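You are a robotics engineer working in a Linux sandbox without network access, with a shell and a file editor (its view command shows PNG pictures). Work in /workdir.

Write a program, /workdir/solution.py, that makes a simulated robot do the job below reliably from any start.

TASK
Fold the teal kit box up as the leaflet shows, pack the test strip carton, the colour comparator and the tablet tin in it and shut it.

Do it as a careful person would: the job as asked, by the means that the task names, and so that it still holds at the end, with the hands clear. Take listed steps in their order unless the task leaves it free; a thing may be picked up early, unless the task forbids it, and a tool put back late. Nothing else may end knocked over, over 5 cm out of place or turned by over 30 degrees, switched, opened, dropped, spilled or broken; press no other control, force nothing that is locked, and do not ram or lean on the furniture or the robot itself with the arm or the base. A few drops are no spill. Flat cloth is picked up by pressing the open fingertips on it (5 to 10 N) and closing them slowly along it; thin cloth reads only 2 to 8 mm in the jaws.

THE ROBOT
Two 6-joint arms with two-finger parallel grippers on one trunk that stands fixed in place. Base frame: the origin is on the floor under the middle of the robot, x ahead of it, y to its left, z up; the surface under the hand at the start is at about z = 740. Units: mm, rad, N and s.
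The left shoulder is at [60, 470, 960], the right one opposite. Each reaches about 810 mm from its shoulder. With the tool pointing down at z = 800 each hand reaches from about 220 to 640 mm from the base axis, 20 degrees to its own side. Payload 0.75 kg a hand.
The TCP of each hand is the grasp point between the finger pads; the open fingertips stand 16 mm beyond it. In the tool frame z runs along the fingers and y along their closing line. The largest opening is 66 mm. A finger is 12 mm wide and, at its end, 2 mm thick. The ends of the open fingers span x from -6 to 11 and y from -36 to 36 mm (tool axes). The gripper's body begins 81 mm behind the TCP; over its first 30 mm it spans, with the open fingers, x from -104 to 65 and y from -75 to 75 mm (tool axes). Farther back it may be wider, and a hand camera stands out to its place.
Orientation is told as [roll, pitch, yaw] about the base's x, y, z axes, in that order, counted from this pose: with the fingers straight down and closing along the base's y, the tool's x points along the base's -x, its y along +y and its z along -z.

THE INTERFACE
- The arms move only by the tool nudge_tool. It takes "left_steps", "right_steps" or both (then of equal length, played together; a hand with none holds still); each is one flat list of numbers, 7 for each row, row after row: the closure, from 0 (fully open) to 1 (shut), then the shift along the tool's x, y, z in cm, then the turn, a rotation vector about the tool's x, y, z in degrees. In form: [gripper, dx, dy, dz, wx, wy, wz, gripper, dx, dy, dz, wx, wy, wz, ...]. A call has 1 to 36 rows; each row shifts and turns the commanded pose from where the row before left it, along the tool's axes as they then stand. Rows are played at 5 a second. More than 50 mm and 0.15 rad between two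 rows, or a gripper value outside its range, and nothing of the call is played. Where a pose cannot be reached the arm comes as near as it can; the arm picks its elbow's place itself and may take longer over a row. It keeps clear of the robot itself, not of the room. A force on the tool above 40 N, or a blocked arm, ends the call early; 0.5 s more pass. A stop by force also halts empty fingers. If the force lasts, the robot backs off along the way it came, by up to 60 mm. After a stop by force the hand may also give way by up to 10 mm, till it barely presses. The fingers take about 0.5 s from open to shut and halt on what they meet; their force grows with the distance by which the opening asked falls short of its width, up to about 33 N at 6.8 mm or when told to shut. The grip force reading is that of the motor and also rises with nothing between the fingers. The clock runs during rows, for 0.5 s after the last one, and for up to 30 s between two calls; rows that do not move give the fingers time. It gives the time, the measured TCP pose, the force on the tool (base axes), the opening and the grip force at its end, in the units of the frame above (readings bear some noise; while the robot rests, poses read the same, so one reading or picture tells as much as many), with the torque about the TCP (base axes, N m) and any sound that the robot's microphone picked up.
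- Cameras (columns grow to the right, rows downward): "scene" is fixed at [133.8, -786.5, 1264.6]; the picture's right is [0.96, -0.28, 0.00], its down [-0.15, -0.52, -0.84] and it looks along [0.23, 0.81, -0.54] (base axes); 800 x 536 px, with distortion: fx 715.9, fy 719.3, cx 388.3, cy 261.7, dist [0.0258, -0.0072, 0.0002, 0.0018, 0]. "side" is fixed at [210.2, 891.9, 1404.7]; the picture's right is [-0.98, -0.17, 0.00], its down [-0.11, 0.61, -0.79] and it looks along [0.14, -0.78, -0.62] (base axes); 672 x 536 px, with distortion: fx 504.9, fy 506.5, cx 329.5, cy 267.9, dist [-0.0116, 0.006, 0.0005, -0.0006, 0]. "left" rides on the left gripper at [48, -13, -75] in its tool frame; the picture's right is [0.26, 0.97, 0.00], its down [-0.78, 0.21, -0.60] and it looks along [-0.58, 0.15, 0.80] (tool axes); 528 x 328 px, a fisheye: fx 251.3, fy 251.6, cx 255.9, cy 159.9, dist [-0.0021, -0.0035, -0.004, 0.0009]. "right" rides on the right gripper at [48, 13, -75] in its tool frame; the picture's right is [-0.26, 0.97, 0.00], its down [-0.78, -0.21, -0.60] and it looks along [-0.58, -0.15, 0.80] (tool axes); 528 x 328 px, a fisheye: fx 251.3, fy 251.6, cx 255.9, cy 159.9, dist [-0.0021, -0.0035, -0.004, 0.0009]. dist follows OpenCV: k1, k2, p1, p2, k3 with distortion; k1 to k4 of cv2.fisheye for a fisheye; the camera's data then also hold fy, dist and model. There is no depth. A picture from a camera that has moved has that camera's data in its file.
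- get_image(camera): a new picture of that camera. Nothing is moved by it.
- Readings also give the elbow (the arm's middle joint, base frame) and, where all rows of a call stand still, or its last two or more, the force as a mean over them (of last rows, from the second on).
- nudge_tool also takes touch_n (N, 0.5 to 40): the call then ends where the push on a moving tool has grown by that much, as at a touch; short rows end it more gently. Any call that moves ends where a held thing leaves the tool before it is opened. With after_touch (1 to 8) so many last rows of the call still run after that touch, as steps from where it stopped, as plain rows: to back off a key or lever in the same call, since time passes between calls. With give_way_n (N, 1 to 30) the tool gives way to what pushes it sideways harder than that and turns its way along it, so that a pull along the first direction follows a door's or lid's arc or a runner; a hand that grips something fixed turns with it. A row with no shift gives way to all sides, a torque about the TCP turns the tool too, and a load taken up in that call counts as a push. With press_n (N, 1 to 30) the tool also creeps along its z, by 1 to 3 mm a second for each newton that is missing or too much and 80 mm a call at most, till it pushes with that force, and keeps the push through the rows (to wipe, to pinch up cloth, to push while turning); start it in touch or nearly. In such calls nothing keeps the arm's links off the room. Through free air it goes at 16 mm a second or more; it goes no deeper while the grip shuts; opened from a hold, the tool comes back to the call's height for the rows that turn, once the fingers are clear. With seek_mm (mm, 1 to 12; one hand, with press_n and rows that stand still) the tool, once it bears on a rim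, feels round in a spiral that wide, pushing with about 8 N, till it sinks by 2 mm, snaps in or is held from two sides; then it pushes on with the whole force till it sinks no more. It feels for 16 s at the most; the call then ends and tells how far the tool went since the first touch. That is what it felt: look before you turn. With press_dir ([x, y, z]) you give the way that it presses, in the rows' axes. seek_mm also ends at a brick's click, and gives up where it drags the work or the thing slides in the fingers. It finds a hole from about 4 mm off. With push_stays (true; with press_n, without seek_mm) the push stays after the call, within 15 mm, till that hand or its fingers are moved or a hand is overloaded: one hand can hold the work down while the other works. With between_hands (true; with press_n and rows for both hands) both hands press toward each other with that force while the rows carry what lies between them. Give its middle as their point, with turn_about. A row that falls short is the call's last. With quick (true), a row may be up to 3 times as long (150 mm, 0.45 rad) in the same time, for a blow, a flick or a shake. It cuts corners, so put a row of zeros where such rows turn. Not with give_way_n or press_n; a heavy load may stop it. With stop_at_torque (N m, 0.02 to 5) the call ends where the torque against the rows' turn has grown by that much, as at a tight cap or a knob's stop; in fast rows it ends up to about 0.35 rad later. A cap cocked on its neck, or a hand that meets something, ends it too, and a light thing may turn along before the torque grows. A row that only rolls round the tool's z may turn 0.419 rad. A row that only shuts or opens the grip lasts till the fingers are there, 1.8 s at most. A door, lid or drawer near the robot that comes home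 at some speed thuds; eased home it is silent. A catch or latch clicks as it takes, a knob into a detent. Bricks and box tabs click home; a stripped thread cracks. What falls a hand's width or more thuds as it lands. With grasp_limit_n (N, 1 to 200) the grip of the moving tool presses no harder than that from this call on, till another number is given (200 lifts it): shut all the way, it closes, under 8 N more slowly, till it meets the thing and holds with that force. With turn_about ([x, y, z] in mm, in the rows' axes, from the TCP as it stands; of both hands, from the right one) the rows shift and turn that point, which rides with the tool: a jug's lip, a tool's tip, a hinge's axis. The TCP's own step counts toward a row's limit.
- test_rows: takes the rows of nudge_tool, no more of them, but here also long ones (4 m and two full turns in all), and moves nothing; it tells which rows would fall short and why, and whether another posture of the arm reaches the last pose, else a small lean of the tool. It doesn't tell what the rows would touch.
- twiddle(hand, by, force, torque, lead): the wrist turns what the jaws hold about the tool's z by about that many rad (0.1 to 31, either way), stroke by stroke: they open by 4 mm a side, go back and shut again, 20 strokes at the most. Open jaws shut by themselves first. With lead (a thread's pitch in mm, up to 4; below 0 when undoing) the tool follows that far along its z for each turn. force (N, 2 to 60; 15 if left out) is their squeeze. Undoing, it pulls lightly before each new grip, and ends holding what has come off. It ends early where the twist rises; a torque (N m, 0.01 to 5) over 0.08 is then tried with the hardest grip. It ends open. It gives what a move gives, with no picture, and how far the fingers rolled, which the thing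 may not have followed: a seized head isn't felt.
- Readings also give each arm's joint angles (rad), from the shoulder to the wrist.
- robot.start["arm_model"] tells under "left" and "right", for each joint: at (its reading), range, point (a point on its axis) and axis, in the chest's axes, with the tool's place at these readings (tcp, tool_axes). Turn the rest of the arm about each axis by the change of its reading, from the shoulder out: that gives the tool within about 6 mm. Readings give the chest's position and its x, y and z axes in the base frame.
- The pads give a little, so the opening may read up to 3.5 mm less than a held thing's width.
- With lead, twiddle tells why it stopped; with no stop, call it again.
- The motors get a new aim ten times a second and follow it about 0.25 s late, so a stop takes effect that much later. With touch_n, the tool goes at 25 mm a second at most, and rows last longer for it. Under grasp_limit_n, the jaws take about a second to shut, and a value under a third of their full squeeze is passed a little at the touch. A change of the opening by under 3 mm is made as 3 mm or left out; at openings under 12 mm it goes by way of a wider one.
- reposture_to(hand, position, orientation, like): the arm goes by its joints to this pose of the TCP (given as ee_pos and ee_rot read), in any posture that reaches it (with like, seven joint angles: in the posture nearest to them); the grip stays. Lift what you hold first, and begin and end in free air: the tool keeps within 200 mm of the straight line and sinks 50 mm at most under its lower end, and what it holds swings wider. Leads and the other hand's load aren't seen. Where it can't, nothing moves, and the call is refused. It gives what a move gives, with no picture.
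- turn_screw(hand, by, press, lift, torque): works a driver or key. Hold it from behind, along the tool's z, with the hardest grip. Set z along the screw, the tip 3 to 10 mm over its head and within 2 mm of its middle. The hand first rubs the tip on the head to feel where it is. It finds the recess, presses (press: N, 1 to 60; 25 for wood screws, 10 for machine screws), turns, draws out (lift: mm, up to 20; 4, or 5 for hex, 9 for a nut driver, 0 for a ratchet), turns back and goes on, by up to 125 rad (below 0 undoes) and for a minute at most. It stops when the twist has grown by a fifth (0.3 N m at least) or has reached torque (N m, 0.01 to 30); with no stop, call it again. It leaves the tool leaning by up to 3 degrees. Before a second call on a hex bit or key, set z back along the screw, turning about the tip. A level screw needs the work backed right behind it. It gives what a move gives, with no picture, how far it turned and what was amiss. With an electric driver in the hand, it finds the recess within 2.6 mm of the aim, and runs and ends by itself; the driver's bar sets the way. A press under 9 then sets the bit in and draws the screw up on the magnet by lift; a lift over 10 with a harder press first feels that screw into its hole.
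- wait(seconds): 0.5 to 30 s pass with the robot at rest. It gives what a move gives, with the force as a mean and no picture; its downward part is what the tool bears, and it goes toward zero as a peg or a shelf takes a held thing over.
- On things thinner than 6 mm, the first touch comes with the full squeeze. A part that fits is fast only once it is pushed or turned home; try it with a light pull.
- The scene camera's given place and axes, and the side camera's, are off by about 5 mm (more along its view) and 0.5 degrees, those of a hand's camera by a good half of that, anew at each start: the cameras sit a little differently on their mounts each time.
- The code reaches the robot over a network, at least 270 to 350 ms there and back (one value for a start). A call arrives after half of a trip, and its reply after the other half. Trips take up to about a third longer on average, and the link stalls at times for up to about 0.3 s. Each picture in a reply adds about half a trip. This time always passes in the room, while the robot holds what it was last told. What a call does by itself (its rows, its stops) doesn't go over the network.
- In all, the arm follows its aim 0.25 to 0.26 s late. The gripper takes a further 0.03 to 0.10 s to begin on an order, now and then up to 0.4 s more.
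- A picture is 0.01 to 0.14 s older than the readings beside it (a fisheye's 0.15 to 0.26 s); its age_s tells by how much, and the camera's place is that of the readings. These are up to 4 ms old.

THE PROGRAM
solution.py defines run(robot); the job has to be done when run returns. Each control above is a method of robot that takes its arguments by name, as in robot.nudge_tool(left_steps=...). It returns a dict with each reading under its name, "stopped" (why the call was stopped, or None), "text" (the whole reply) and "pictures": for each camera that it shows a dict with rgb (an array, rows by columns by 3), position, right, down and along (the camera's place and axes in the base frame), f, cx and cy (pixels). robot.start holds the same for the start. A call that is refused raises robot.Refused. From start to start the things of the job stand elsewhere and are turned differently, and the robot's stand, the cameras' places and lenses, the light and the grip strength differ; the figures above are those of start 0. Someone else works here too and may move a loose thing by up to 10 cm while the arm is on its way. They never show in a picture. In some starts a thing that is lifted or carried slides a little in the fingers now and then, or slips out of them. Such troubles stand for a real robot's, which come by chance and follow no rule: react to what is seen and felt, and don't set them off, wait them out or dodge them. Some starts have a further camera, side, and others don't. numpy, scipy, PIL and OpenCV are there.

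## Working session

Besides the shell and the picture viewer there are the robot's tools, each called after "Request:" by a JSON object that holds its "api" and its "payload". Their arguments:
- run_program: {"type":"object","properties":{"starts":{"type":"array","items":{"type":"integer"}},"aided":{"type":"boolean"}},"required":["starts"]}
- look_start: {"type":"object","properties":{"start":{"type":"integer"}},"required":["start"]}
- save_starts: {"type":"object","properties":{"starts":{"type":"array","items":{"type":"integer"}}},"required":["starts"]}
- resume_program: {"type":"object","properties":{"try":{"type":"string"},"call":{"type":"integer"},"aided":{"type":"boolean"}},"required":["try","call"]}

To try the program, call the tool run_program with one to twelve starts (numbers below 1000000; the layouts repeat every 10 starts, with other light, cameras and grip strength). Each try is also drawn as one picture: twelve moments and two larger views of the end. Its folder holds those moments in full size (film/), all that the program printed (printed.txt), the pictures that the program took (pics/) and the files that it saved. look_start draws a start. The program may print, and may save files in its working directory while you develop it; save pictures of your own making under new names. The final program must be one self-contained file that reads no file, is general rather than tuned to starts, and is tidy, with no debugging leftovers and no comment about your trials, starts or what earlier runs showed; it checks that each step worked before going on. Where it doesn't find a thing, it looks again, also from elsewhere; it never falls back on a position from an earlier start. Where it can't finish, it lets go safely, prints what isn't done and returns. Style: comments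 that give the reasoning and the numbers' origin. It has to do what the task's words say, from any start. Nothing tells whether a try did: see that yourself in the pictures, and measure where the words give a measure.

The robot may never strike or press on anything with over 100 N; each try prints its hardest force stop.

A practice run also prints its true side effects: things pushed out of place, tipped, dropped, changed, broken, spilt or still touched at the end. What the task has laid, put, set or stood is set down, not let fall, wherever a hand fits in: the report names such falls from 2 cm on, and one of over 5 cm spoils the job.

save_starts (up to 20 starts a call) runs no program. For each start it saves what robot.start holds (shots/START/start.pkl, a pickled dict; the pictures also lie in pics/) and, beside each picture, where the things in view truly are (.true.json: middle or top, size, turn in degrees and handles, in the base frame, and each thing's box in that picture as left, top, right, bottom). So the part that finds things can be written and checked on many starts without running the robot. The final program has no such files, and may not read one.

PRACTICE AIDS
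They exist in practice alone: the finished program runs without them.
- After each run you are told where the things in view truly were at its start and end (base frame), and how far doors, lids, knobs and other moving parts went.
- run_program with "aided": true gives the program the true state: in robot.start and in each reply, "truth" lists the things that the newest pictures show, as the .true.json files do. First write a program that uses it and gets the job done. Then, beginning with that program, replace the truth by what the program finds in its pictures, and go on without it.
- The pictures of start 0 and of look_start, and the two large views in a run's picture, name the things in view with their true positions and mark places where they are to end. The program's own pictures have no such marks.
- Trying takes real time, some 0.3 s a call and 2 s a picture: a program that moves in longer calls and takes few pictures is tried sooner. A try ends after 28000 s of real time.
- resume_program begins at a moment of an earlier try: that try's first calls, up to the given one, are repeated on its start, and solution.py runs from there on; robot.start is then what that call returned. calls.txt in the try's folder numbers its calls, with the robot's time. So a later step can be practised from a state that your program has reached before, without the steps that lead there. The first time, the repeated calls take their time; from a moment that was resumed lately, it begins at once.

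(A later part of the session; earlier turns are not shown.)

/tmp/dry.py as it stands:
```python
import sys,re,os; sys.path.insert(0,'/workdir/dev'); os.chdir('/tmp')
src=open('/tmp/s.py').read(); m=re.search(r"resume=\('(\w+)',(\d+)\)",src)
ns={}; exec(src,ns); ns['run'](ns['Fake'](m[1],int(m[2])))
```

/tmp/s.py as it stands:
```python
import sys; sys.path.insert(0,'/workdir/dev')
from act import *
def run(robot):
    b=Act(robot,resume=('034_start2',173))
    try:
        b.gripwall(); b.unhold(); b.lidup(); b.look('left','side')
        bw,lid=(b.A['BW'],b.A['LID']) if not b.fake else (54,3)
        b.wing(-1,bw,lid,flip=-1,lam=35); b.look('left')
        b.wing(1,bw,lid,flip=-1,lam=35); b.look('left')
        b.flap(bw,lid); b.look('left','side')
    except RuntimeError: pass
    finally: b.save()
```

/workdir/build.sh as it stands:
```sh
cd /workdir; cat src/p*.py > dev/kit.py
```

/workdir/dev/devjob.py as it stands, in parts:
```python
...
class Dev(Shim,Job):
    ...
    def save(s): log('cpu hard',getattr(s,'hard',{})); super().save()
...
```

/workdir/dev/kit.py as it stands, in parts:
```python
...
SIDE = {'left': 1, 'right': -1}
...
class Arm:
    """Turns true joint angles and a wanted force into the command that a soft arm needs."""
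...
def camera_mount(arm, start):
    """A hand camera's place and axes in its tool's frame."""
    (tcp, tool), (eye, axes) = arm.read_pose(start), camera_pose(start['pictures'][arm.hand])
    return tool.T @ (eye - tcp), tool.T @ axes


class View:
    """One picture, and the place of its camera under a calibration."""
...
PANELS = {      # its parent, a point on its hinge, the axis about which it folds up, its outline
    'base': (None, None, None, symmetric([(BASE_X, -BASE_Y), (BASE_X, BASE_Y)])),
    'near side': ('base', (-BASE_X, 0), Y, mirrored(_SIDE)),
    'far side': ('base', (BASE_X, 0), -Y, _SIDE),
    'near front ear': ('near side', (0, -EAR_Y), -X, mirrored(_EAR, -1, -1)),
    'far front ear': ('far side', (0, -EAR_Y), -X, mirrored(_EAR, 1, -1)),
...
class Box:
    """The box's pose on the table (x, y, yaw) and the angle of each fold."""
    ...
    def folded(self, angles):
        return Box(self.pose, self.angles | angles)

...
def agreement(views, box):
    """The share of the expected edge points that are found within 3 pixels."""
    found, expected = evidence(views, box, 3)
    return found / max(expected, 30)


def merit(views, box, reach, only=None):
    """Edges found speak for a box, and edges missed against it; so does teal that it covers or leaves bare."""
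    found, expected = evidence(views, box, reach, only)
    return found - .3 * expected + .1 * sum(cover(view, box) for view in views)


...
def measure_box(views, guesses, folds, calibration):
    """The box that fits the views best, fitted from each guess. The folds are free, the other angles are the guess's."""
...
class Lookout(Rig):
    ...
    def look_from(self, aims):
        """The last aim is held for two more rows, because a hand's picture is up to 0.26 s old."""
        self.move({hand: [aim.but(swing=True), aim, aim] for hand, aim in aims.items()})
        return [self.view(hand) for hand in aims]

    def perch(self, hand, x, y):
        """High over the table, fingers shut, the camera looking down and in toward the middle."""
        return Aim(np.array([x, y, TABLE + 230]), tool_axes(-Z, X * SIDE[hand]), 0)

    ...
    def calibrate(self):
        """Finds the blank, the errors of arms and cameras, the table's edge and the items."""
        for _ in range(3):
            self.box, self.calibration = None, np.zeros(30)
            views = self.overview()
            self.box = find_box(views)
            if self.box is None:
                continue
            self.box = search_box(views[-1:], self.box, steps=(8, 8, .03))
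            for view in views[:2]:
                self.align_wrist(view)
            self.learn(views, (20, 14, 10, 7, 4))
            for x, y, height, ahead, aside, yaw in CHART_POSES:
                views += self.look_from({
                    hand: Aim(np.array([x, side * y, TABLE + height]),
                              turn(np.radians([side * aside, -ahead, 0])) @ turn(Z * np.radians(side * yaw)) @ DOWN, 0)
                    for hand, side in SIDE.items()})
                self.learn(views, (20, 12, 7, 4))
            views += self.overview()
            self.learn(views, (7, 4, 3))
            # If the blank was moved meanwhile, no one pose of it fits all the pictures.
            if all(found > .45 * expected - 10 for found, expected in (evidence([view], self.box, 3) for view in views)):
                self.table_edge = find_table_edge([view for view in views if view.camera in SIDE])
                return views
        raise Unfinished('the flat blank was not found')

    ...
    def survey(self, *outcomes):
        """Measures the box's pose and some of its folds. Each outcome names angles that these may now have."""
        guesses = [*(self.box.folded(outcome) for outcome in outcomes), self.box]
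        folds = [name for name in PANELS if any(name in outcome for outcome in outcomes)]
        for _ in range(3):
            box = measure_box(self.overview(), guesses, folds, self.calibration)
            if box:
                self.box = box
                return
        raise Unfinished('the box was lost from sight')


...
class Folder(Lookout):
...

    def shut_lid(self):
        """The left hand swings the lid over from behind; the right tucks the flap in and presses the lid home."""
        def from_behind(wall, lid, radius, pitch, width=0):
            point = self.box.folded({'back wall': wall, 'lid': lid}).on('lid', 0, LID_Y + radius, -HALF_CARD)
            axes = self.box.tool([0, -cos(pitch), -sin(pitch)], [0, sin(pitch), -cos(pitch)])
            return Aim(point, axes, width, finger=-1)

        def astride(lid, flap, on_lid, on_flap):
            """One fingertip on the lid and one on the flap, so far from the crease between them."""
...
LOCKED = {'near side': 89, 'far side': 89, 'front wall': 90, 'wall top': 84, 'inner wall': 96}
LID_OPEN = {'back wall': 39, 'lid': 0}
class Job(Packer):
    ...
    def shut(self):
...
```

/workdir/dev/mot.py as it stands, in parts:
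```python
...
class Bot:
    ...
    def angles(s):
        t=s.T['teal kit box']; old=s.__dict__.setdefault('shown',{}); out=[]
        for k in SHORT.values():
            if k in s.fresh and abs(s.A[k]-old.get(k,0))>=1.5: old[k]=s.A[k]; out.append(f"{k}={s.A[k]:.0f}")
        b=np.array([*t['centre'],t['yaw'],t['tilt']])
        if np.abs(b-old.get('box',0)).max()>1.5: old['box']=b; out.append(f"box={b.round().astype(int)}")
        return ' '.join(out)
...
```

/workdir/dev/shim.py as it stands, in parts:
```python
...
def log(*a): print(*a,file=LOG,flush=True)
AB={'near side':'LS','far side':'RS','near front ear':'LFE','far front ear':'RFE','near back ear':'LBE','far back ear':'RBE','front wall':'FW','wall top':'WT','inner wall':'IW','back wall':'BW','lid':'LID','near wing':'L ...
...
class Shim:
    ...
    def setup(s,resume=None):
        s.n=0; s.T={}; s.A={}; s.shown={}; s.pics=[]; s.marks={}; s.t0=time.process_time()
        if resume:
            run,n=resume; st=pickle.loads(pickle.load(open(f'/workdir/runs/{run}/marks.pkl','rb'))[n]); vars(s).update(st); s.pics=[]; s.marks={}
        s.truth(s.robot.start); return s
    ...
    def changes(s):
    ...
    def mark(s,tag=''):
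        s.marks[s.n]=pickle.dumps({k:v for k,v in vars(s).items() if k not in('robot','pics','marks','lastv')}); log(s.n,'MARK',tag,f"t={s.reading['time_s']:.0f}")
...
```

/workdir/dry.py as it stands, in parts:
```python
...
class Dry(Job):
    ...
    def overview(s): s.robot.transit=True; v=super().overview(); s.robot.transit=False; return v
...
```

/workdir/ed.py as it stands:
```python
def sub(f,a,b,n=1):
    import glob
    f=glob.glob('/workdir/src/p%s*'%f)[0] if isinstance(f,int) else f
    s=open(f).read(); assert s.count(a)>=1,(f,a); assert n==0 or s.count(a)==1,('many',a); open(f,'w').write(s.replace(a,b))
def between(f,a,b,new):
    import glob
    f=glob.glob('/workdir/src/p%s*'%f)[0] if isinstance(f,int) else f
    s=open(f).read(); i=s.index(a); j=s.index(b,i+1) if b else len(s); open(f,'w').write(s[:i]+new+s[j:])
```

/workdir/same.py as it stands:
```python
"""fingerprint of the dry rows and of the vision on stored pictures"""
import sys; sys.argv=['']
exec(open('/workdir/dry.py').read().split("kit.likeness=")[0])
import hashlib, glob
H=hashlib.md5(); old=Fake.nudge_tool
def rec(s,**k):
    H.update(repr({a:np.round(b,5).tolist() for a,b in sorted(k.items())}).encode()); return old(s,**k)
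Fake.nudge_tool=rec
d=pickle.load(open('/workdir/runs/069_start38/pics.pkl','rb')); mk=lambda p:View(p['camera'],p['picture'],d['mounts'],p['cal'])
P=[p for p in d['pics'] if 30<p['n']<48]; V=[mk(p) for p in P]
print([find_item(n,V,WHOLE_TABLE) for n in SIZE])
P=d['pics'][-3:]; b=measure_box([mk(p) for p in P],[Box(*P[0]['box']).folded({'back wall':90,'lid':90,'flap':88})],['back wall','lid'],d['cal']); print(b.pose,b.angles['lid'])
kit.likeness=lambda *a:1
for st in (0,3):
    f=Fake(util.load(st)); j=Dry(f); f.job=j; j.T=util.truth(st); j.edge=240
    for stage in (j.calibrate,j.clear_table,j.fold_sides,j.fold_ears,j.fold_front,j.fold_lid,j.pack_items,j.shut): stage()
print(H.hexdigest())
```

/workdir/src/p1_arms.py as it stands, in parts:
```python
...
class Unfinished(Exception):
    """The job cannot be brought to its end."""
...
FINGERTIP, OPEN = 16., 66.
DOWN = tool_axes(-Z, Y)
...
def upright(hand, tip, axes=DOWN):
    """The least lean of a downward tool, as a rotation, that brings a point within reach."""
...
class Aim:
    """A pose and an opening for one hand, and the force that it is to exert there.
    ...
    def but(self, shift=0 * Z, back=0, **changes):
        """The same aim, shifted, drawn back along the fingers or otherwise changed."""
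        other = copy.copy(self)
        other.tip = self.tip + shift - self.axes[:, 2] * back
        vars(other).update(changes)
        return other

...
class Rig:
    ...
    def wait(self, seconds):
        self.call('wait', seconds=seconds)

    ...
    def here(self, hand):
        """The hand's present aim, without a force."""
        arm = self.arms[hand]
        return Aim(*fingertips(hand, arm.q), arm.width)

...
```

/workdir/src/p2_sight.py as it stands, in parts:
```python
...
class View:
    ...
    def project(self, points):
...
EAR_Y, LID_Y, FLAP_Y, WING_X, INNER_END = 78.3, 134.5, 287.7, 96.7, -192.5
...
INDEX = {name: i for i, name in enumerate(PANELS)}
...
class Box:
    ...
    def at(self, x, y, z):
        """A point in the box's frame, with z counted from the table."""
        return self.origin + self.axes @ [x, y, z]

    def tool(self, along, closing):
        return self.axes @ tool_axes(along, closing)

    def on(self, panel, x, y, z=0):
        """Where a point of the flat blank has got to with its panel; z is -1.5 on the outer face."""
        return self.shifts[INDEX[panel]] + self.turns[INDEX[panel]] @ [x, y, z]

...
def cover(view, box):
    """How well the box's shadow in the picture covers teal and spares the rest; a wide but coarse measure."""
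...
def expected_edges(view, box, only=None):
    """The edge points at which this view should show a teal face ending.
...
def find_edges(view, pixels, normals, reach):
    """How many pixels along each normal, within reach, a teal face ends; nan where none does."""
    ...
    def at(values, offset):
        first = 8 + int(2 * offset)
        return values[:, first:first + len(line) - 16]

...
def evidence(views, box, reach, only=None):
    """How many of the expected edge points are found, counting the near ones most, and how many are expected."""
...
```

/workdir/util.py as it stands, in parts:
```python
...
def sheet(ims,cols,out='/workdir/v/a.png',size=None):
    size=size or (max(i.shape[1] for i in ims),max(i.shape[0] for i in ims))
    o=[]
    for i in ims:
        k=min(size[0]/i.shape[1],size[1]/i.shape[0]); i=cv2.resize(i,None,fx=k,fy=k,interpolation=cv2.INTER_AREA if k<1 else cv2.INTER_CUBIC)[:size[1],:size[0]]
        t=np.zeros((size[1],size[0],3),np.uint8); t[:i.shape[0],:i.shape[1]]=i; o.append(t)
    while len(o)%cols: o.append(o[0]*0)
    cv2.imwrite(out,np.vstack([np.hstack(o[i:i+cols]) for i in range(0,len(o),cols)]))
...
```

View /workdir/runs/072_start48/film.png

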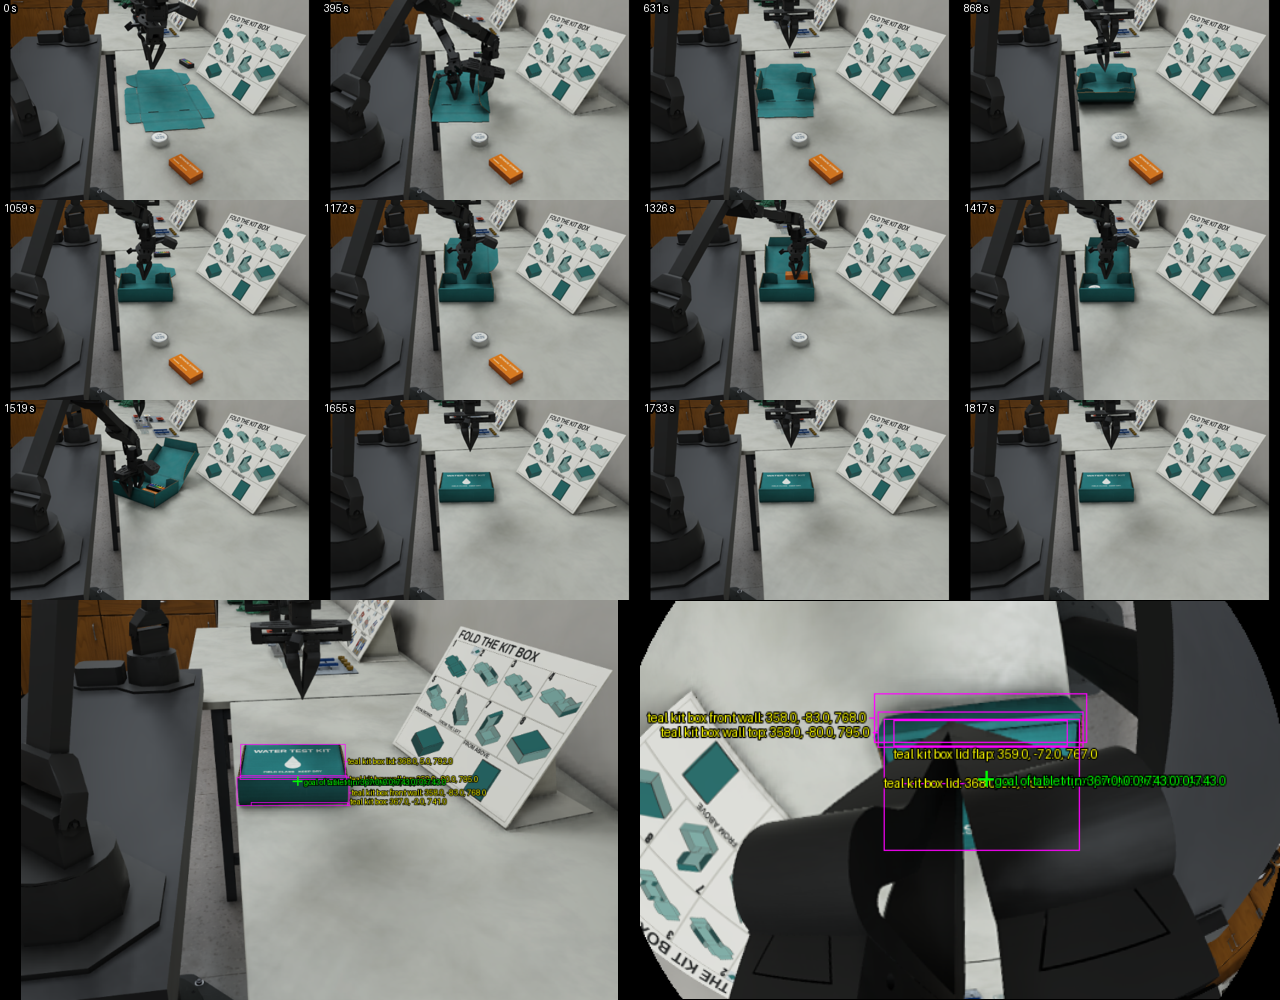

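```bash
cd /workdir && ls -la --time-style=full-iso /tmp/src_before /tmp/src_before/src; cat /tmp/src_before/src/p*.py | wc -l; wc -l solution.py; cat /tmp/src_before/src/p*.py > /tmp/newer.py; diff /tmp/newer.py solution.py | grep -c '^[<>]'; tail -14 /tmp/newer.py; grep -n "NEAR" /tmp/newer.py
```

```text
/tmp/src_before:
total 112
drwxr-xr-x 3 agent agent  4096 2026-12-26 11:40:24.630062509 +0000 .
drwxrwxrwt 5 root  root   4096 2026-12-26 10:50:06.697969198 +0000 ..
-rw-r--r-- 1 agent agent 12518 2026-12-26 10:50:06.698447080 +0000 p1_arms.py
-rw-r--r-- 1 agent agent 17018 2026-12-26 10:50:06.698508260 +0000 p2_sight.py
-rw-r--r-- 1 agent agent  9885 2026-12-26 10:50:06.698538090 +0000 p3_things.py
-rw-r--r-- 1 agent agent  4772 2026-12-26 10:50:06.698567480 +0000 p4_job.py
-rw-r--r-- 1 agent agent 23422 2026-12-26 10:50:06.698551640 +0000 p5_folds.py
-rw-r--r-- 1 agent agent 11326 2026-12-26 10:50:06.698603270 +0000 p6_items.py
-rw-r--r-- 1 agent agent  7837 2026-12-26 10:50:06.698590820 +0000 p7_main.py
drwxr-xr-x 2 agent agent  4096 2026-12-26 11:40:24.631944138 +0000 src

/tmp/src_before/src:
total 116
drwxr-xr-x 2 agent agent  4096 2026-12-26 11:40:24.631944138 +0000 .
drwxr-xr-x 3 agent agent  4096 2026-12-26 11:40:24.630062509 +0000 ..
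-rw-r--r-- 1 agent agent 12536 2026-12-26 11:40:24.630956979 +0000 p1_arms.py
-rw-r--r-- 1 agent agent 17044 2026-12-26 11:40:24.631468579 +0000 p2_sight.py
-rw-r--r-- 1 agent agent 10285 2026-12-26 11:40:24.631581719 +0000 p3_things.py
-rw-r--r-- 1 agent agent  4792 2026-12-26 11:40:24.631835438 +0000 p4_job.py
-rw-r--r-- 1 agent agent 24855 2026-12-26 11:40:24.631704308 +0000 p5_folds.py
-rw-r--r-- 1 agent agent 11522 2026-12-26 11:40:24.632052808 +0000 p6_items.py
-rw-r--r-- 1 agent agent  8637 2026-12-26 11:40:24.631944138 +0000 p7_main.py
1708
1652 solution.py
240

def run(robot):
    job = Job(robot)
    stages = [('find the blank', job.calibrate), ('clear room for it', job.clear_table),
              ('fold the sides', job.fold_sides), ('fold the ears', job.fold_ears),
              ('fold the front wall', job.fold_front), ('fold the lid', job.fold_lid),
              ('pack the items', job.pack_items), ('shut the box', job.shut)]
    for done, (_, stage) in enumerate(stages):
        try:
            stage()
        except (Setback, Unfinished, robot.Refused) as trouble:
            job.let_go()
            print(f"Not done: {', '.join(what for what, _ in stages[done:])} ({trouble}).")
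            return
367:    return cv2.remap(image, pixels.astype(np.float32), None, cv2.INTER_LINEAR, borderValue=(outside,) * 3)
```

```bash
cd /workdir && cp /tmp/src_before/src/p*.py src/ && sh build.sh && python3 same.py; mkdir -p keep && cp dev/kit.py keep/kit_1220.py && cp runs/072_start48/solution.py keep/kit_run072.py; ls runs/072_start48/pics | wc -l; ls runs/072_start48/pics | head -50 | tr '\n' ' '; echo; ls runs/072_start48/pics | tail -24 | tr '\n' ' '; cat runs/072_start48/pics/$(ls runs/072_start48/pics | grep json | tail -2 | head -1); cat util.py; diff keep/kit_run072.py dev/kit.py | grep '^[<>]' | grep -v '^[<>] *#' | wc -l
```

```text
[array([ 412. , -469. ,   -1.1]), array([ 365.5, -338.5,    0. ]), array([606. , 285. ,   1.9])]
[369.3  -5.9  -0.1] 91.46114364228221
7cc2ffa6e75c1343fe8f05f8cc14862d
472
000_left.json 000_left.png 000_right.json 000_right.png 000_scene.json 000_scene.png 000_side.json 000_side.png 003_left.json 003_left.png 004_right.json 004_right.png 005_scene.json 005_scene.png 007_left.json 007_left.png 008_right.json 008_right.png 011_left.json 011_left.png 012_right.json 012_right.png 016_left.json 016_left.png 017_right.json 017_right.png 021_left.json 021_left.png 022_right.json 022_right.png 025_left.json 025_left.png 026_right.json 026_right.png 029_left.json 029_left.png 030_right.json 030_right.png 034_left.json 034_left.png 035_right.json 035_right.png 036_scene.json 036_scene.png 038_left.json 038_left.png 039_right.json 039_right.png 040_scene.json 040_scene.png 
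667_right.json 667_right.png 668_scene.json 668_scene.png 675_left.json 675_left.png 676_right.json 676_right.png 678_left.json 678_left.png 679_right.json 679_right.png 680_scene.json 680_scene.png 687_left.json 687_left.png 688_right.json 688_right.png 690_left.json 690_left.png 691_right.json 691_right.png 692_scene.json 692_scene.png {"position": [353.6, -204.0, 1060.8], "right": [-0.9606, 0.278, 0.0017], "down": [0.2283, 0.7854, 0.5754], "along": [0.1587, 0.5531, -0.8178], "f": 251.3, "cx": 255.9, "cy": 159.9, "fy": 251.6, "dist": [-0.0021, -0.0035, -0.004, 0.0009], "model": "fisheye", "age_s": 0.188}import pickle,cv2,numpy as np,json,glob
def load(s): return pickle.load(open(f'/workdir/shots/{s}/start.pkl','rb'))
def truth(s):
    T={}
    for f in glob.glob(f'/workdir/shots/{s}/pics/*.true.json'):
        for t in json.load(open(f))['things']: T[t['name']]=t
    return T
def proj(c,P):
    P=np.asarray(P,float); d=P-np.asarray(c['position'])
    x=d@np.asarray(c['right']);y=d@np.asarray(c['down']);z=d@np.asarray(c['along'])
    k=c['dist']
    if c['model']=='fisheye':
        r=np.hypot(x,y)+1e-9; th=np.arctan2(r,z); t2=th*th
        td=th*(1+t2*(k[0]+t2*(k[1]+t2*(k[2]+t2*k[3]))))
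        u,v=x/r*td,y/r*td
    else:
        a,b=x/z,y/z;r2=a*a+b*b;g=1+r2*(k[0]+r2*(k[1]+r2*k[4]))
        u=a*g+2*k[2]*a*b+k[3]*(r2+2*a*a); v=b*g+k[2]*(r2+2*b*b)+2*k[3]*a*b
    return np.stack([c['f']*u+c['cx'],c['fy']*v+c['cy']],-1)
def rect(c,ctr,yaw,z,xr,yr,s=2):
    xs=np.arange(xr[0],xr[1],1/s); ys=np.arange(yr[1],yr[0],-1/s)
    X,Y=np.meshgrid(xs,ys); a=np.radians(yaw)
    P=np.stack([ctr[0]+X*np.cos(a)-Y*np.sin(a),ctr[1]+X*np.sin(a)+Y*np.cos(a),X*0+z],-1)
    uv=proj(c,P).astype(np.float32)
    return cv2.remap(np.ascontiguousarray(c['rgb'][:,:,::-1]),uv[...,0],uv[...,1],cv2.INTER_CUBIC)
import sys; sys.path.insert(0,'/workdir/dev')
def lastrun(): return sorted(glob.glob('/workdir/runs/*'),key=lambda s:int(s.split('/')[-1].split('_')[0]))[-1].split('/')[-1]
def rec(run=None):
    run=run or lastrun()
    if isinstance(run,int): run=glob.glob(f'/workdir/runs/{run:03d}_*')[0].split('/')[-1]
    return pickle.load(open(f'/workdir/runs/{run}/rec.pkl','rb'))
def sheet(ims,cols,out='/workdir/v/a.png',size=None):
    size=size or (max(i.shape[1] for i in ims),max(i.shape[0] for i in ims))
    o=[]
    for i in ims:
        k=min(size[0]/i.shape[1],size[1]/i.shape[0]); i=cv2.resize(i,None,fx=k,fy=k,interpolation=cv2.INTER_AREA if k<1 else cv2.INTER_CUBIC)[:size[1],:size[0]]
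        t=np.zeros((size[1],size[0],3),np.uint8); t[:i.shape[0],:i.shape[1]]=i; o.append(t)
    while len(o)%cols: o.append(o[0]*0)
    cv2.imwrite(out,np.vstack([np.hstack(o[i:i+cols]) for i in range(0,len(o),cols)]))
def bgr(c): return np.ascontiguousarray(c['rgb'][:,:,::-1])
228
```

```bash
cd /workdir && cat > rep.py <<'E'
"""offline: calibration and last surveys from a run's pictures"""
import sys,glob,json,pickle,os; sys.path.insert(0,'/workdir/dev')
import util
from kit import *
np.set_printoptions(precision=1,suppress=True,linewidth=200)
def pics(run):
    out=[]
    for f in sorted(glob.glob(f'/workdir/runs/{run}/pics/*.json')):
        if 'true' in f: continue
        n,c=os.path.basename(f)[:-5].split('_'); out.append((int(n),c,f))
    return out
def load(f):
    p=json.load(open(f)); p['rgb']=cv2.imread(f[:-4]+'png')[...,::-1].copy(); return p
class R(Lookout):
    def __init__(s,run):
        s.P=[p for p in pics(run) if p[0]>0]; s.k=0
        st=util.load(0); s.robot=None; s.arms={h:Arm(h,st) for h in SIDE}; s.mounts={h:camera_mount(a,st) for h,a in s.arms.items()}; s.box=None
    def move(s,*a,**k): pass
    def view(s,c):
        n,cc,f=s.P[s.k]; s.k+=1; assert c==cc,(n,c,cc)
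        return View(c,load(f),s.mounts,s.calibration)
def calibrated(run):
    r=R(run); f=f'/tmp/cal_{run}.pkl'
    if os.path.exists(f): r.calibration=pickle.load(open(f,'rb'))
    else: r.calibrate(); pickle.dump(r.calibration,open(f,'wb'))
    return r
SHUT=dict.fromkeys(list(PANELS)[1:7],88)|LOCKED|{'back wall':88,'lid':92,'near wing':88,'far wing':88,'flap':86}
def last_views(r,back=0):
    r.k=len(r.P)-5-5*back; return [r.view(c) for c in('left','right','left','right','scene')]
if __name__=='__main__':
    r=calibrated('072_start48')
    box=Box([367,-2,np.radians(-7)],SHUT|LID_OPEN|{'flap':63})
    tucked = {'near wing': 88, 'far wing': 88, 'flap': 88}
    outcomes = [{'back wall': wall, 'lid': lid} | tucked for wall, lid in ((90, 90), (42, 20), (54, 54))]
    for back in (3,2,1,0):
        V=last_views(r,back); folds=[n for n in PANELS if n in outcomes[0]]
        box=measure_box(V,[*(box.folded(o) for o in outcomes),box],folds,r.calibration)
        print(box.pose*[1,1,57.3],{k:round(box.angles[k],1) for k in folds},agreement(V,box),{k:round(v,1) for k,v in box.doubt.items()})
E
python3 rep.py
```

```text
[369.1  -0.4  -6.4] {'back wall': np.float64(84.8), 'lid': np.float64(93.5), 'near wing': np.float64(86.4), 'far wing': np.float64(78.8), 'flap': np.float64(63.4)} 0.8577261493344255 {'back wall': np.float64(1.5), 'lid': np.float64(2.0), 'near wing': np.float64(14.6), 'far wing': np.float64(14.5), 'flap': np.float64(3.1)}
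[369.   -0.6  -6.4] {'back wall': np.float64(84.9), 'lid': np.float64(89.1), 'near wing': np.float64(85.8), 'far wing': np.float64(78.2), 'flap': np.float64(60.2)} 0.864125957513172 {'back wall': np.float64(1.5), 'lid': np.float64(6.2), 'near wing': np.float64(14.9), 'far wing': np.float64(14.2), 'flap': np.float64(5.5)}
[368.8  -0.5  -6.3] {'back wall': np.float64(88.2), 'lid': np.float64(86.9), 'near wing': np.float64(82.3), 'far wing': np.float64(75.4), 'flap': np.float64(-14.4)} 0.8436917671510418 {'back wall': np.float64(1.0), 'lid': np.float64(1.0), 'near wing': np.float64(9.4), 'far wing': np.float64(3.9), 'flap': np.float64(4.0)}
[368.8  -0.4  -6.3] {'back wall': np.float64(88.7), 'lid': np.float64(87.2), 'near wing': np.float64(77.1), 'far wing': np.float64(74.9), 'flap': np.float64(-15.6)} 0.832334668659613 {'back wall': np.float64(1.1), 'lid': np.float64(1.2), 'near wing': np.float64(10.4), 'far wing': np.float64(3.9), 'flap': np.float64(3.9)}
```

```bash
cd /workdir && cat > t5.py <<'E'
from rep import *
r=calibrated('072_start48'); V=last_views(r,0)
def draw(v,box,s=3,half=(110,80)):
    im=v.picture['rgb'][...,::-1].copy(); c=v.project(box.at(0,-30,40)).round().astype(int); x0,y0=max(0,c[0]-half[0]),max(0,c[1]-half[1])
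    im=cv2.resize(im[y0:y0+2*half[1],x0:x0+2*half[0]],None,fx=s,fy=s,interpolation=cv2.INTER_CUBIC)
    pn,fl,px,nm=expected_edges(v,box); o=find_edges(v,px,nm,3)
    for p,k,i in zip(px,o,pn): cv2.circle(im,tuple(((p-[x0,y0]+.5)*s).astype(int)),1,(0,0,255) if np.isnan(k) else (0,255,255) if i==INDEX['flap'] else (0,255,0),-1)
    return im
good=Box([368.8,-.4,np.radians(-6.3)],SHUT|{'lid':94.4}); bad=good.folded({'back wall':88.7,'lid':87.2,'flap':-15,'near wing':77,'far wing':75})
for b in (good,bad): print(merit(V,b,3),evidence(V,b,3),sum(cover(v,b) for v in V))
util.sheet([draw(v,b,2) for b in (good,bad) for v in (V[1],V[3],V[4])]+[draw(v,b,2) for b in (good,) for v in (V[0],V[2])]+[draw(V[0],bad,2)],3)
E
python3 t5.py
```

```text
495.8518078279087 (np.float64(420.2518078279087), 503) 2265
526.3385316025498 (np.float64(483.93853160254974), 602) 2230
```

View /workdir/v/a.png

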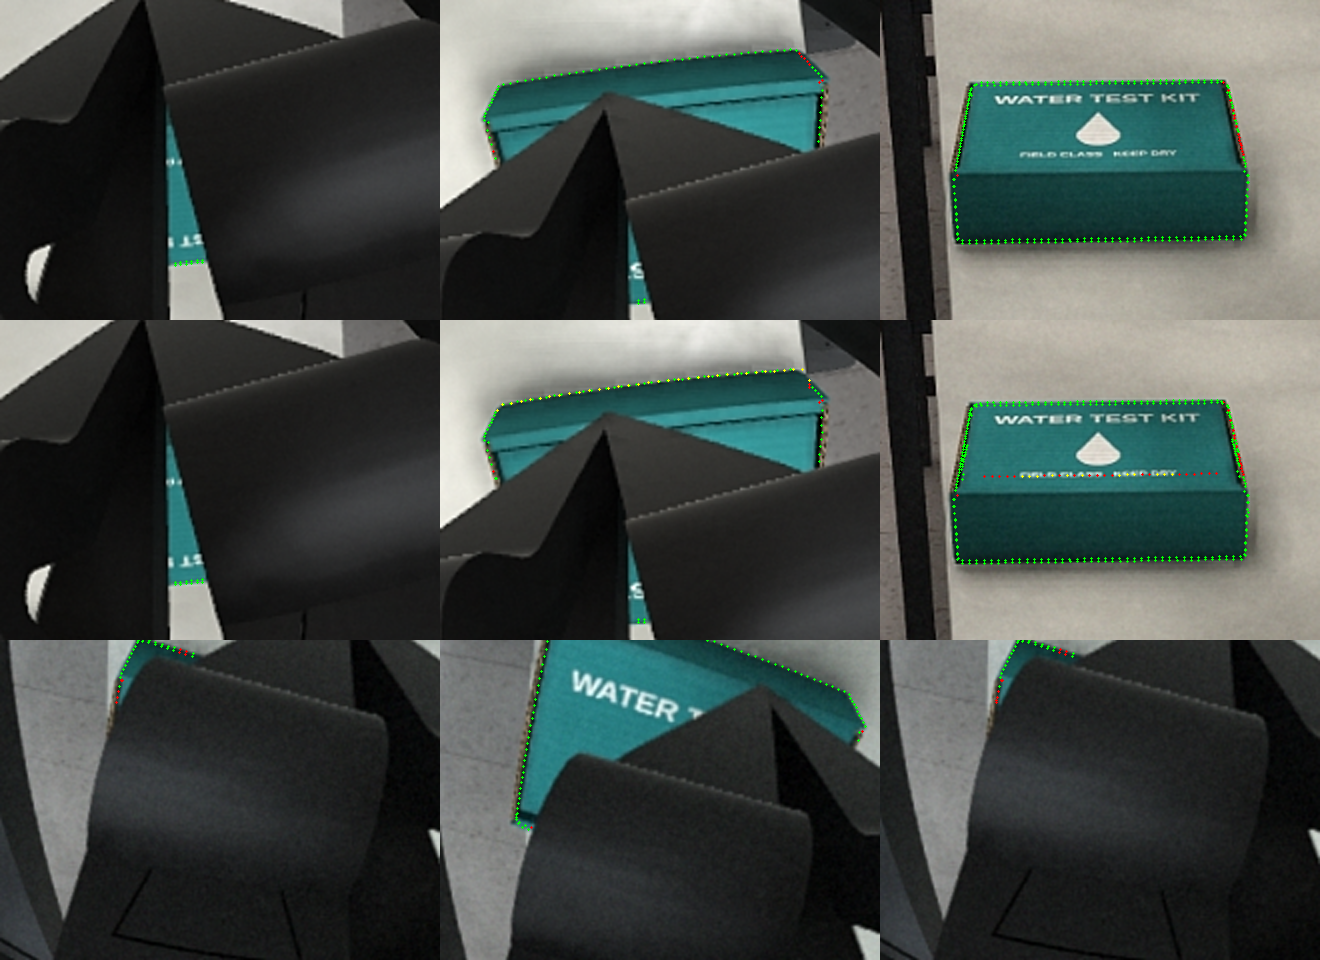

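```bash
cd /workdir && cat dev/devjob.py; cat dev/stub_all.py; cat l.sh; cat s.py; grep -n "MARK" runs/069_start38/log.txt | tail -8
```

```text
from shim import *
class Dev(Shim,Job):
    cheat=False; gauge=np.zeros(3); stop_after=None; tries=0
    def calibrate(s):
        v=super().calibrate()
        if s.tpose() is not None: s.gauge=s.box.pose-s.tpose()
        log('cal box',I(s.box.pose*[1,1,57.3]),'gauge',s.gauge*[1,1,57.3],'edge',s.table_edge)
    def survey(s,*outs):
        old=s.box; expected={k:0 for o in outs for k in o}
        try: super().survey(*outs)
        except Unfinished:
            log('SURVEY LOST')
            if not s.cheat: raise
            s.box=Box(old.pose+99,old.angles)
        if s.tpose() is None: log(s.n,'survey',I(s.box.pose*[1,1,57.3]),{AB[k]:round(s.box.angles[k]) for k in dict(expected)}); return
        e=(s.box.pose-s.tpose()-s.gauge)*[1,1,57.3]; bad={k:a-s.A[k] for k,a in s.box.angles.items() if k in s.A and abs(a-s.A[k])>8}
        log(s.n,'survey',I(s.box.pose*[1,1,57.3]),'err',I(e),' '.join(f'{AB[k]}={s.box.angles[k]:.0f}/{s.A.get(k,-99):.0f}' for k in s.box.angles if k in dict(expected) or k in bad))
        if s.cheat:
            if np.abs(e).max()>5: s.box=Box(s.tpose()+s.gauge,s.box.angles); log('  CHEAT pose')
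            if bad: s.box=s.box.folded({k:s.A[k] for k in bad}); log('  CHEAT',[AB[k] for k in bad])
    def call(s,control,**a):
        r=super().call(control,**a)
        for h in SIDE:
            F=r.get(h+'_contact_force')
            if F is not None and np.linalg.norm(F)>32:
                f=sys._getframe(1)
                while f.f_code.co_name in('move','reach_for','wait','call'): f=f.f_back
                s.hard=getattr(s,'hard',{}); k=h[0]+':'+f.f_code.co_name+str(f.f_lineno); s.hard[k]=max(s.hard.get(k,0),round(np.linalg.norm(F)))
        return r
    def save(s): log('cpu hard',getattr(s,'hard',{})); super().save()
    def let_go(s):
        log(s.n,'LET GO',repr(sys.exc_info()[1])[:110]); super().let_go()
    def ierr(s,n,p):
        if p is None: return None
        if n not in s.T: return I(p*[1,1,57.3])
        return I(np.r_[p[:2]-s.T[n]['centre'][:2],wrap(np.degrees(p[2])-s.T[n]['yaw'],180)*(n!=TIN)])
    def search_items(s,names):
        super().search_items(names); log(s.n,'search',[(n[-6:],s.ierr(n,s.items[n])) for n in names])
    def close_look(s,hand,name,pose,grip):
        p=super().close_look(hand,name,pose,grip); log(s.n,'close',name[-6:],s.ierr(name,p)); return p
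    def move_item(s,name,goal):
        super().move_item(name,goal); p=s.items[name]
        if p is not None:
            e=np.r_[(p-goal)[:2],np.degrees(wrap(p[2]-goal[2],np.pi))*(name!=TIN)]
            if np.abs(e).max()>4: log(s.n,'PLACED',name[-6:],I(e))
    def step(s,what,done,make,*a,**k):
        c=[0]
        def m(): c[0]+=1; make()
        super().step(what,done,m,*a,**k)
        if c[0]>1+('lock' in what or 'within' in what): log('  RETRIED',what,c[0])
    def trim(s,*hands):
        for h in hands:
            a=s.arms[h]; miss=np.linalg.norm(a.reached(s.reading)-fingertips(h,a.q)[0])
            if miss>15:
                f=sys._getframe(1)
                while f.f_code.co_name in('move','reach_for'): f=f.f_back
                log(s.n,'MISS',h,round(miss),f.f_code.co_name,f.f_lineno)
        super().trim(*hands)
    def check_unmoved(s):
        n=len(s.pics); s.lastv=None
        try: super().check_unmoved()
        finally:
            if s.lastv is not None:
                a=agreement([s.lastv],s.box)
                if a<.6: log(s.n,'UNMOVED?',round(a,2))
                else: del s.pics[n:]
            s.lastv=None
STAGES='calibrate clear_table fold_sides fold_ears fold_front fold_lid pack_items shut'.split()
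def new(robot,resume=None):
    if not resume: return Dev(robot).setup()
    s=Dev.__new__(Dev); s.robot=robot; return s.setup(resume)
def go(robot,first='calibrate',last='shut',resume=None,**kw):
    s=new(robot,resume); vars(s).update(kw)
    try:
        for name in STAGES[STAGES.index(first):STAGES.index(last)+1]:
            getattr(s,name)(); s.mark(name)
    except (Setback,Unfinished,robot.Refused) as e: log('FAILED',repr(e)); s.let_go()
    finally:
        log('END',' '.join(f'{AB[k]}={a:.0f}' for k,a in s.A.items()),'clicks',s.clicks); s.save()
    return s
class Dropper(Dev):
    """opens the fingers on the way, to stand in for a slip"""
    drops={}
    def move(s,paths,*a,**k):
        f=sys._getframe(1)
        if f.f_code.co_name=='move_item' and s.carrying and s.drops.get(f.f_locals['name']):
            h=s.carrying; yy=s.drops[f.f_locals['name']].pop(0); P=paths[h]; i=int(np.argmin([abs((s.box.axes.T@(p.tip-s.box.origin))[1]-yy) for p in P]))
            super().move({h:[*P[:i+1],P[i].but(width=66),P[i].but(width=66)]},*a,grasp_limit_n=200); s.wait(1.5); s.view(h); s.view('scene'); s.changes()
            t=s.T[f.f_locals['name']]; log(s.n,'DROP at',I(s.box.axes.T@(P[i].tip-s.box.origin)),'lies',I(s.box.axes.T@(t['centre']-s.box.origin)),'yaw',round(t['yaw']),'tilt',t['tilt']); raise Setback('dropped')
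        return super().move(paths,*a,**k)
def dropper(robot,resume,**drops):
    s=Dropper.__new__(Dropper); s.robot=robot; s.setup(resume); s.verbose=0; s.drops={dict(c=CARTON,t=TIN,k=COMPARATOR)[k]:v for k,v in drops.items()}; return s
import sys; sys.path.insert(0,'/workdir/dev')
from devjob import *
def run(robot): go(robot,verbose=0)
# ./l.sh [count of last runs] [width]
for r in $(ls /workdir/runs|tail -${1:-1}); do echo "== $r"; cat /workdir/runs/$r/log.txt | cut -c1-${2:-260} | sed "s/  */ /g; s/\[ /[/g; s/ \]/]/g; s/np.float64//g; s/'//g" | uniq; grep -v '^$' /workdir/runs/$r/printed.txt | tail -4; done
"""condensed logs: python3 s.py [run number] """
import sys,glob,re
R=sorted(glob.glob('/workdir/runs/*')); n=int(sys.argv[1]) if len(sys.argv)>1 else int(R[-1].split('/')[-1][:3])
for r in sorted(glob.glob(f'/workdir/runs/{n:03d}_*')):
    out=[]; g=[0,0]
    for l in open(r+'/log.txt'):
        l=re.sub(r'\s+',' ',l).strip().replace("'",'')
        if 'MARK' in l or 'click, click' in l or 'left the tool' in l and 'LET' not in l: continue
        if ' survey ' in l and 'err' in l:
            e=[abs(int(x)) for x in re.search(r'err (\S+)',l)[1].split(',')]; A=re.findall(r'(\w+)=(-?\d+)/(-?\d+)',l)
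            if max(e[:2])<4 and e[2]<2 and all(abs(int(a)-int(b))<7 or k in('WT','IW') or (k=='FL' and (int(b)<0 or int(b)>80)) for k,a,b in A):
                t=' '.join(f'{k}{b}' for k,a,b in A if k not in('LID',) and not k.endswith('E')); out+=[t]*bool(t); continue
        if ' close ' in l or ' search ' in l:
            if 'None' not in l and all(abs(int(a)-g[0])<5 and abs(int(b)-g[1])<5 and abs(int(c))<5 for a,b,c in re.findall(r'(-?\d+),(-?\d+),(-?\d+)',l)): continue
        if 'gauge' in l: g=[float(x) for x in re.search(r'gauge \[(.*?)\]',l)[1].split()]
        if 'THERE' in l: out.append(l.split('THERE ')[1]); continue
        out.append('\n  '+l[:170]+'\n ' if not l.startswith(('cal','cpu','END')) else l[:170])
    print('==',r.split('/')[-1],' | '.join(out).replace('\n  | \n','\n').replace('| \n','\n'))
    p=[l for l in open(r+'/printed.txt').read().split('\n') if l.strip()]
    if p: print('PRINTED',*p[-4:],sep='\n')
2:29 MARK calibrate t=67
7:72 MARK clear_table t=138
15:168 MARK fold_sides t=447
21:253 MARK fold_ears t=721
28:356 MARK fold_front t=1020
33:435 MARK fold_lid t=1257
44:537 MARK pack_items t=1483
48:584 MARK shut t=1595
```

```bash
cd /workdir && python3 - <<'E'
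from ed import *
sub(4,"""            box = measure_box(self.overview(), guesses, folds, self.calibration)
""","""            views = self.overview()
            if guesses[0].angles['lid'] > 80:
                # Only from low behind do a shut lid's front edge, and a flap left outside, show against the table.
                views += self.look_from({'left': Aim(self.box.at(0, 270, 250), self.box.tool([0, -1, -1], X), OPEN)})
            box = measure_box(views, guesses, folds, self.calibration)
""")
E
sh build.sh; python3 dry.py 0 2>&1 | tail -12
cat > solution.py <<'E'
import sys; sys.path.insert(0,'/workdir/dev')
from devjob import *
class Ab(Dev):
    k=0
    def press_lid(s):
        s.k+=1
        if s.k==1: s.holding={'right':s.here('right')}; log(s.n,'skip press',s.changes())
        elif s.k==2:
            flush = Aim(s.box.at(0, -60, 66), s.box.tool([0, .05, -1], Y), 0)
            s.move({'right': flush.but(Z * 90, swing=True)}); s.move({'right': flush.but(Z * 27)},6,trim=True); s.move({'right':flush},4); s.wait(8); s.holding={'right':flush}; log(s.n,'half press')
        else: super().press_lid()
def run(robot):
    s=Ab.__new__(Ab); s.robot=robot; s.setup(('069_start38',537)); s.verbose=0; s.tries=0
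    try: s.shut()
    except (Setback,Unfinished) as e: log(e)
    finally: log('END',' '.join(f'{AB[k]}={a:.0f}' for k,a in s.A.items())); s.save()
E
```

```text
release:958 r table=1.78 [0]
prise:1008 lr gap=16.71 [0]
prise:1009 r gap=12.58 [0]
release:958 l table=5.27 [0]
fold_ear:1065 r body=4.99 [0]
release:958 l table=4.71 [0]
release:958 l table=3.39 [0]
reach_for:927 l card=13.86 [0]
```

Request:
{"api": "resume_program", "payload": {"try": "069_start38", "call": 537, "aided": true}}

```text
start 38: the program ran to its end; ended at 1632 s after 59 calls; force stops 0; side effects: none; picture: runs/073_start38/film.png
truly, at the start (base frame, mm): teal kit box middle [429.0, -91.0, 741.0], turned -1.0 degrees; test strip carton middle [409.0, -470.0, 750.0], turned -64.0 degrees; teal kit box inside top [429.0, -89.0, 743.0], turned -1.0 degrees; colour comparator middle [606.0, 281.0, 751.0], turned 107.0 degrees; tablet tin middle [365.0, -339.0, 750.0], turned 180.0 degrees; teal kit box inner wall middle [426.0, -258.0, 741.0], turned to -0.0 degrees (shut 90.0, open 0.0); teal kit box wall top middle [426.0, -229.0, 741.0], turned to -0.0 degrees (shut 90.0, open 0.0); teal kit box left back ear middle [304.0, 20.0, 741.0], turned to 0.0 degrees (shut 90.0, open 0.0); teal kit box front wall middle [427.0, -199.0, 741.0], turned to -0.0 degrees (shut 90.0, open 0.0); teal kit box left side middle [301.0, -88.0, 741.0], turned to 0.0 degrees (shut 90.0, open 0.0); teal kit box left lid wing middle [317.0, 126.0, 741.0], turned to 0.0 degrees (shut 90.0, open 0.0); teal kit box left front ear middle [299.0, -195.0, 741.0], turned to -0.0 degrees (shut 90.0, open 0.0); teal kit box back wall middle [432.0, 18.0, 741.0], turned to -0.0 degrees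 (shut 90.0, open 0.0); teal kit box right front ear middle [555.0, -201.0, 741.0], turned to -0.0 degrees (shut 90.0, open 0.0); teal kit box lid middle [434.0, 121.0, 741.0], turned to 0.0 degrees (shut 90.0, open 0.0); teal kit box lid flap middle [436.0, 219.0, 741.0], turned to 0.0 degrees (shut 90.0, open 0.0)
truly, at the end (base frame, mm): teal kit box middle [370.0, 5.0, 741.0], turned -6.0 degrees; test strip carton middle [400.0, -24.0, 753.0], turned -7.0 degrees; teal kit box inside top [370.0, 7.0, 743.0], turned -6.0 degrees; colour comparator middle [410.0, 32.0, 754.0], turned 173.0 degrees; tablet tin middle [314.0, 12.0, 753.0], turned -177.0 degrees; teal kit box wall top middle [361.0, -73.0, 795.0], turned to 89.8 degrees (shut 90.0, open 0.0); teal kit box lid flap middle [362.0, -64.0, 781.0], turned to 89.8 degrees (shut 90.0, open 0.0); teal kit box front wall middle [361.0, -76.0, 768.0], turned to 89.5 degrees (shut 90.0, open 0.0); teal kit box lid middle [371.0, 13.0, 799.0], turned to 89.3 degrees (shut 90.0, open 0.0); teal kit box right lid wing middle [468.0, -2.0, 779.0], turned to 87.9 degrees (shut 90.0, open 0.0); teal kit box right side middle [471.0, -6.0, 768.0], turned to 89.2 degrees (shut 90.0, open 0.0); teal kit box left lid wing middle [273.0, 19.0, 779.0], turned to 87.9 degrees (shut 90.0, open 0.0); teal kit box left side middle [269.0, 16.0, 768.0], turned to 89.2 degrees (shut 90.0, open 0.0); teal kit box back wall middle [379.0, 88.0, 768.0], turned to 87.5 degrees (shut 90.0, open 0.0); teal kit box left back ear middle [307.0, 91.0, 768.0], turned to 89.4 degrees (shut 90.0, open 0.0); teal kit box right back ear middle [451.0, 75.0, 768.0], turned to 89.4 degrees (shut 90.0, open 0.0)
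truly, parts that move: teal kit box inner wall turns from 90 (shut) to 0 (open) degrees: -0 at the start, -0 to 90.6 on the way, 90.1 at the end; teal kit box wall top turns from 90 (shut) to 0 (open) degrees: -0 at the start, -0 to 89.9 on the way, 89.8 at the end; teal kit box left back ear turns from 90 (shut) to 0 (open) degrees: 0 at the start, 0 to 90 on the way, 89.4 at the end; teal kit box front wall turns from 90 (shut) to 0 (open) degrees: -0 at the start, -0 to 89.7 on the way, 89.5 at the end; teal kit box left side turns from 90 (shut) to 0 (open) degrees: 0 at the start, 0 to 89.2 on the way, 89.2 at the end; teal kit box left lid wing turns from 90 (shut) to 0 (open) degrees: 0 at the start, 0 to 87.9 on the way, 87.9 at the end; teal kit box left front ear turns from 90 (shut) to 0 (open) degrees: -0 at the start, -0 to 89.6 on the way, 89.6 at the end; teal kit box back wall turns from 90 (shut) to 0 (open) degrees: -0 at the start, -0 to 90.5 on the way, 87.5 at the end
```

```bash
cd /workdir && ./l.sh
```

```text
== 073_start38
551 survey 368,0,-6 err -1,-1,0 
571 skip press 
582 survey 370,7,-6 err -1,0,0 BW=86/87 LID=83/83 LW=118/88 RW=87/88 FL=46/93
586 half press
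596 survey 371,7,-6 err -1,0,0 BW=86/88 LID=90/89 LW=125/88 RW=106/88 FL=62/90
 RETRIED shut the lid 2
END IW=90 WT=90 LBE=89 FW=90 LS=89 LW=88 LFE=90 BW=88 RFE=90 LID=89 FL=90 RW=88 RS=89 RBE=89
cpu hard {}
cpu 19 calls 596
```

```bash
cd /workdir && cat > solution.py <<'E'
import sys; sys.path.insert(0,'/workdir/dev')
from devjob import *
class Ab(Dev):
    k=0
    def move(s,paths,*a,**k):
        f=sys._getframe(1)
        if f.f_code.co_name=='shut_lid' and 'on_flap' in f.f_locals and 'left' in paths and 'right' in paths and s.k==0:
            lid=f.f_locals['lid']; paths=dict(paths,right=f.f_locals['astride'](lid,50,25,32).but(width=0,tip=s.box.folded({'back wall':90,'lid':lid}).on('lid',0,FLAP_Y-25,-1.5),axes=s.box.tool([0,.3,-1],Y)))
        super().move(paths,*a,**k)
    def press_lid(s):
        s.k+=1; s.view('scene'); log(s.n,'before press',s.changes())
        super().press_lid(); s.view('scene'); log(s.n,'pressed',s.changes())
    def survey(s,*o):
        super().survey(*o)
        if o:
            ax=s.box.axes@DOWN; p=s.box.at(-50,-75,200); s.move({'left':s.perch('left',380,330).but(swing=True)}); s.look_from({'right':Aim(p,upright('right',p,ax)@ax,OPEN)}); s.mark('s')
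            if s.k>1: raise Unfinished('enough')
def run(robot):
    s=Ab.__new__(Ab); s.robot=robot; s.setup(('069_start38',537)); s.verbose=0; s.tries=0
    try: s.shut()
    except (Setback,Unfinished) as e: log(e)
    finally: log('END',' '.join(f'{AB[k]}={a:.0f}' for k,a in s.A.items())); s.save()
E
```

```text
(no output)
```

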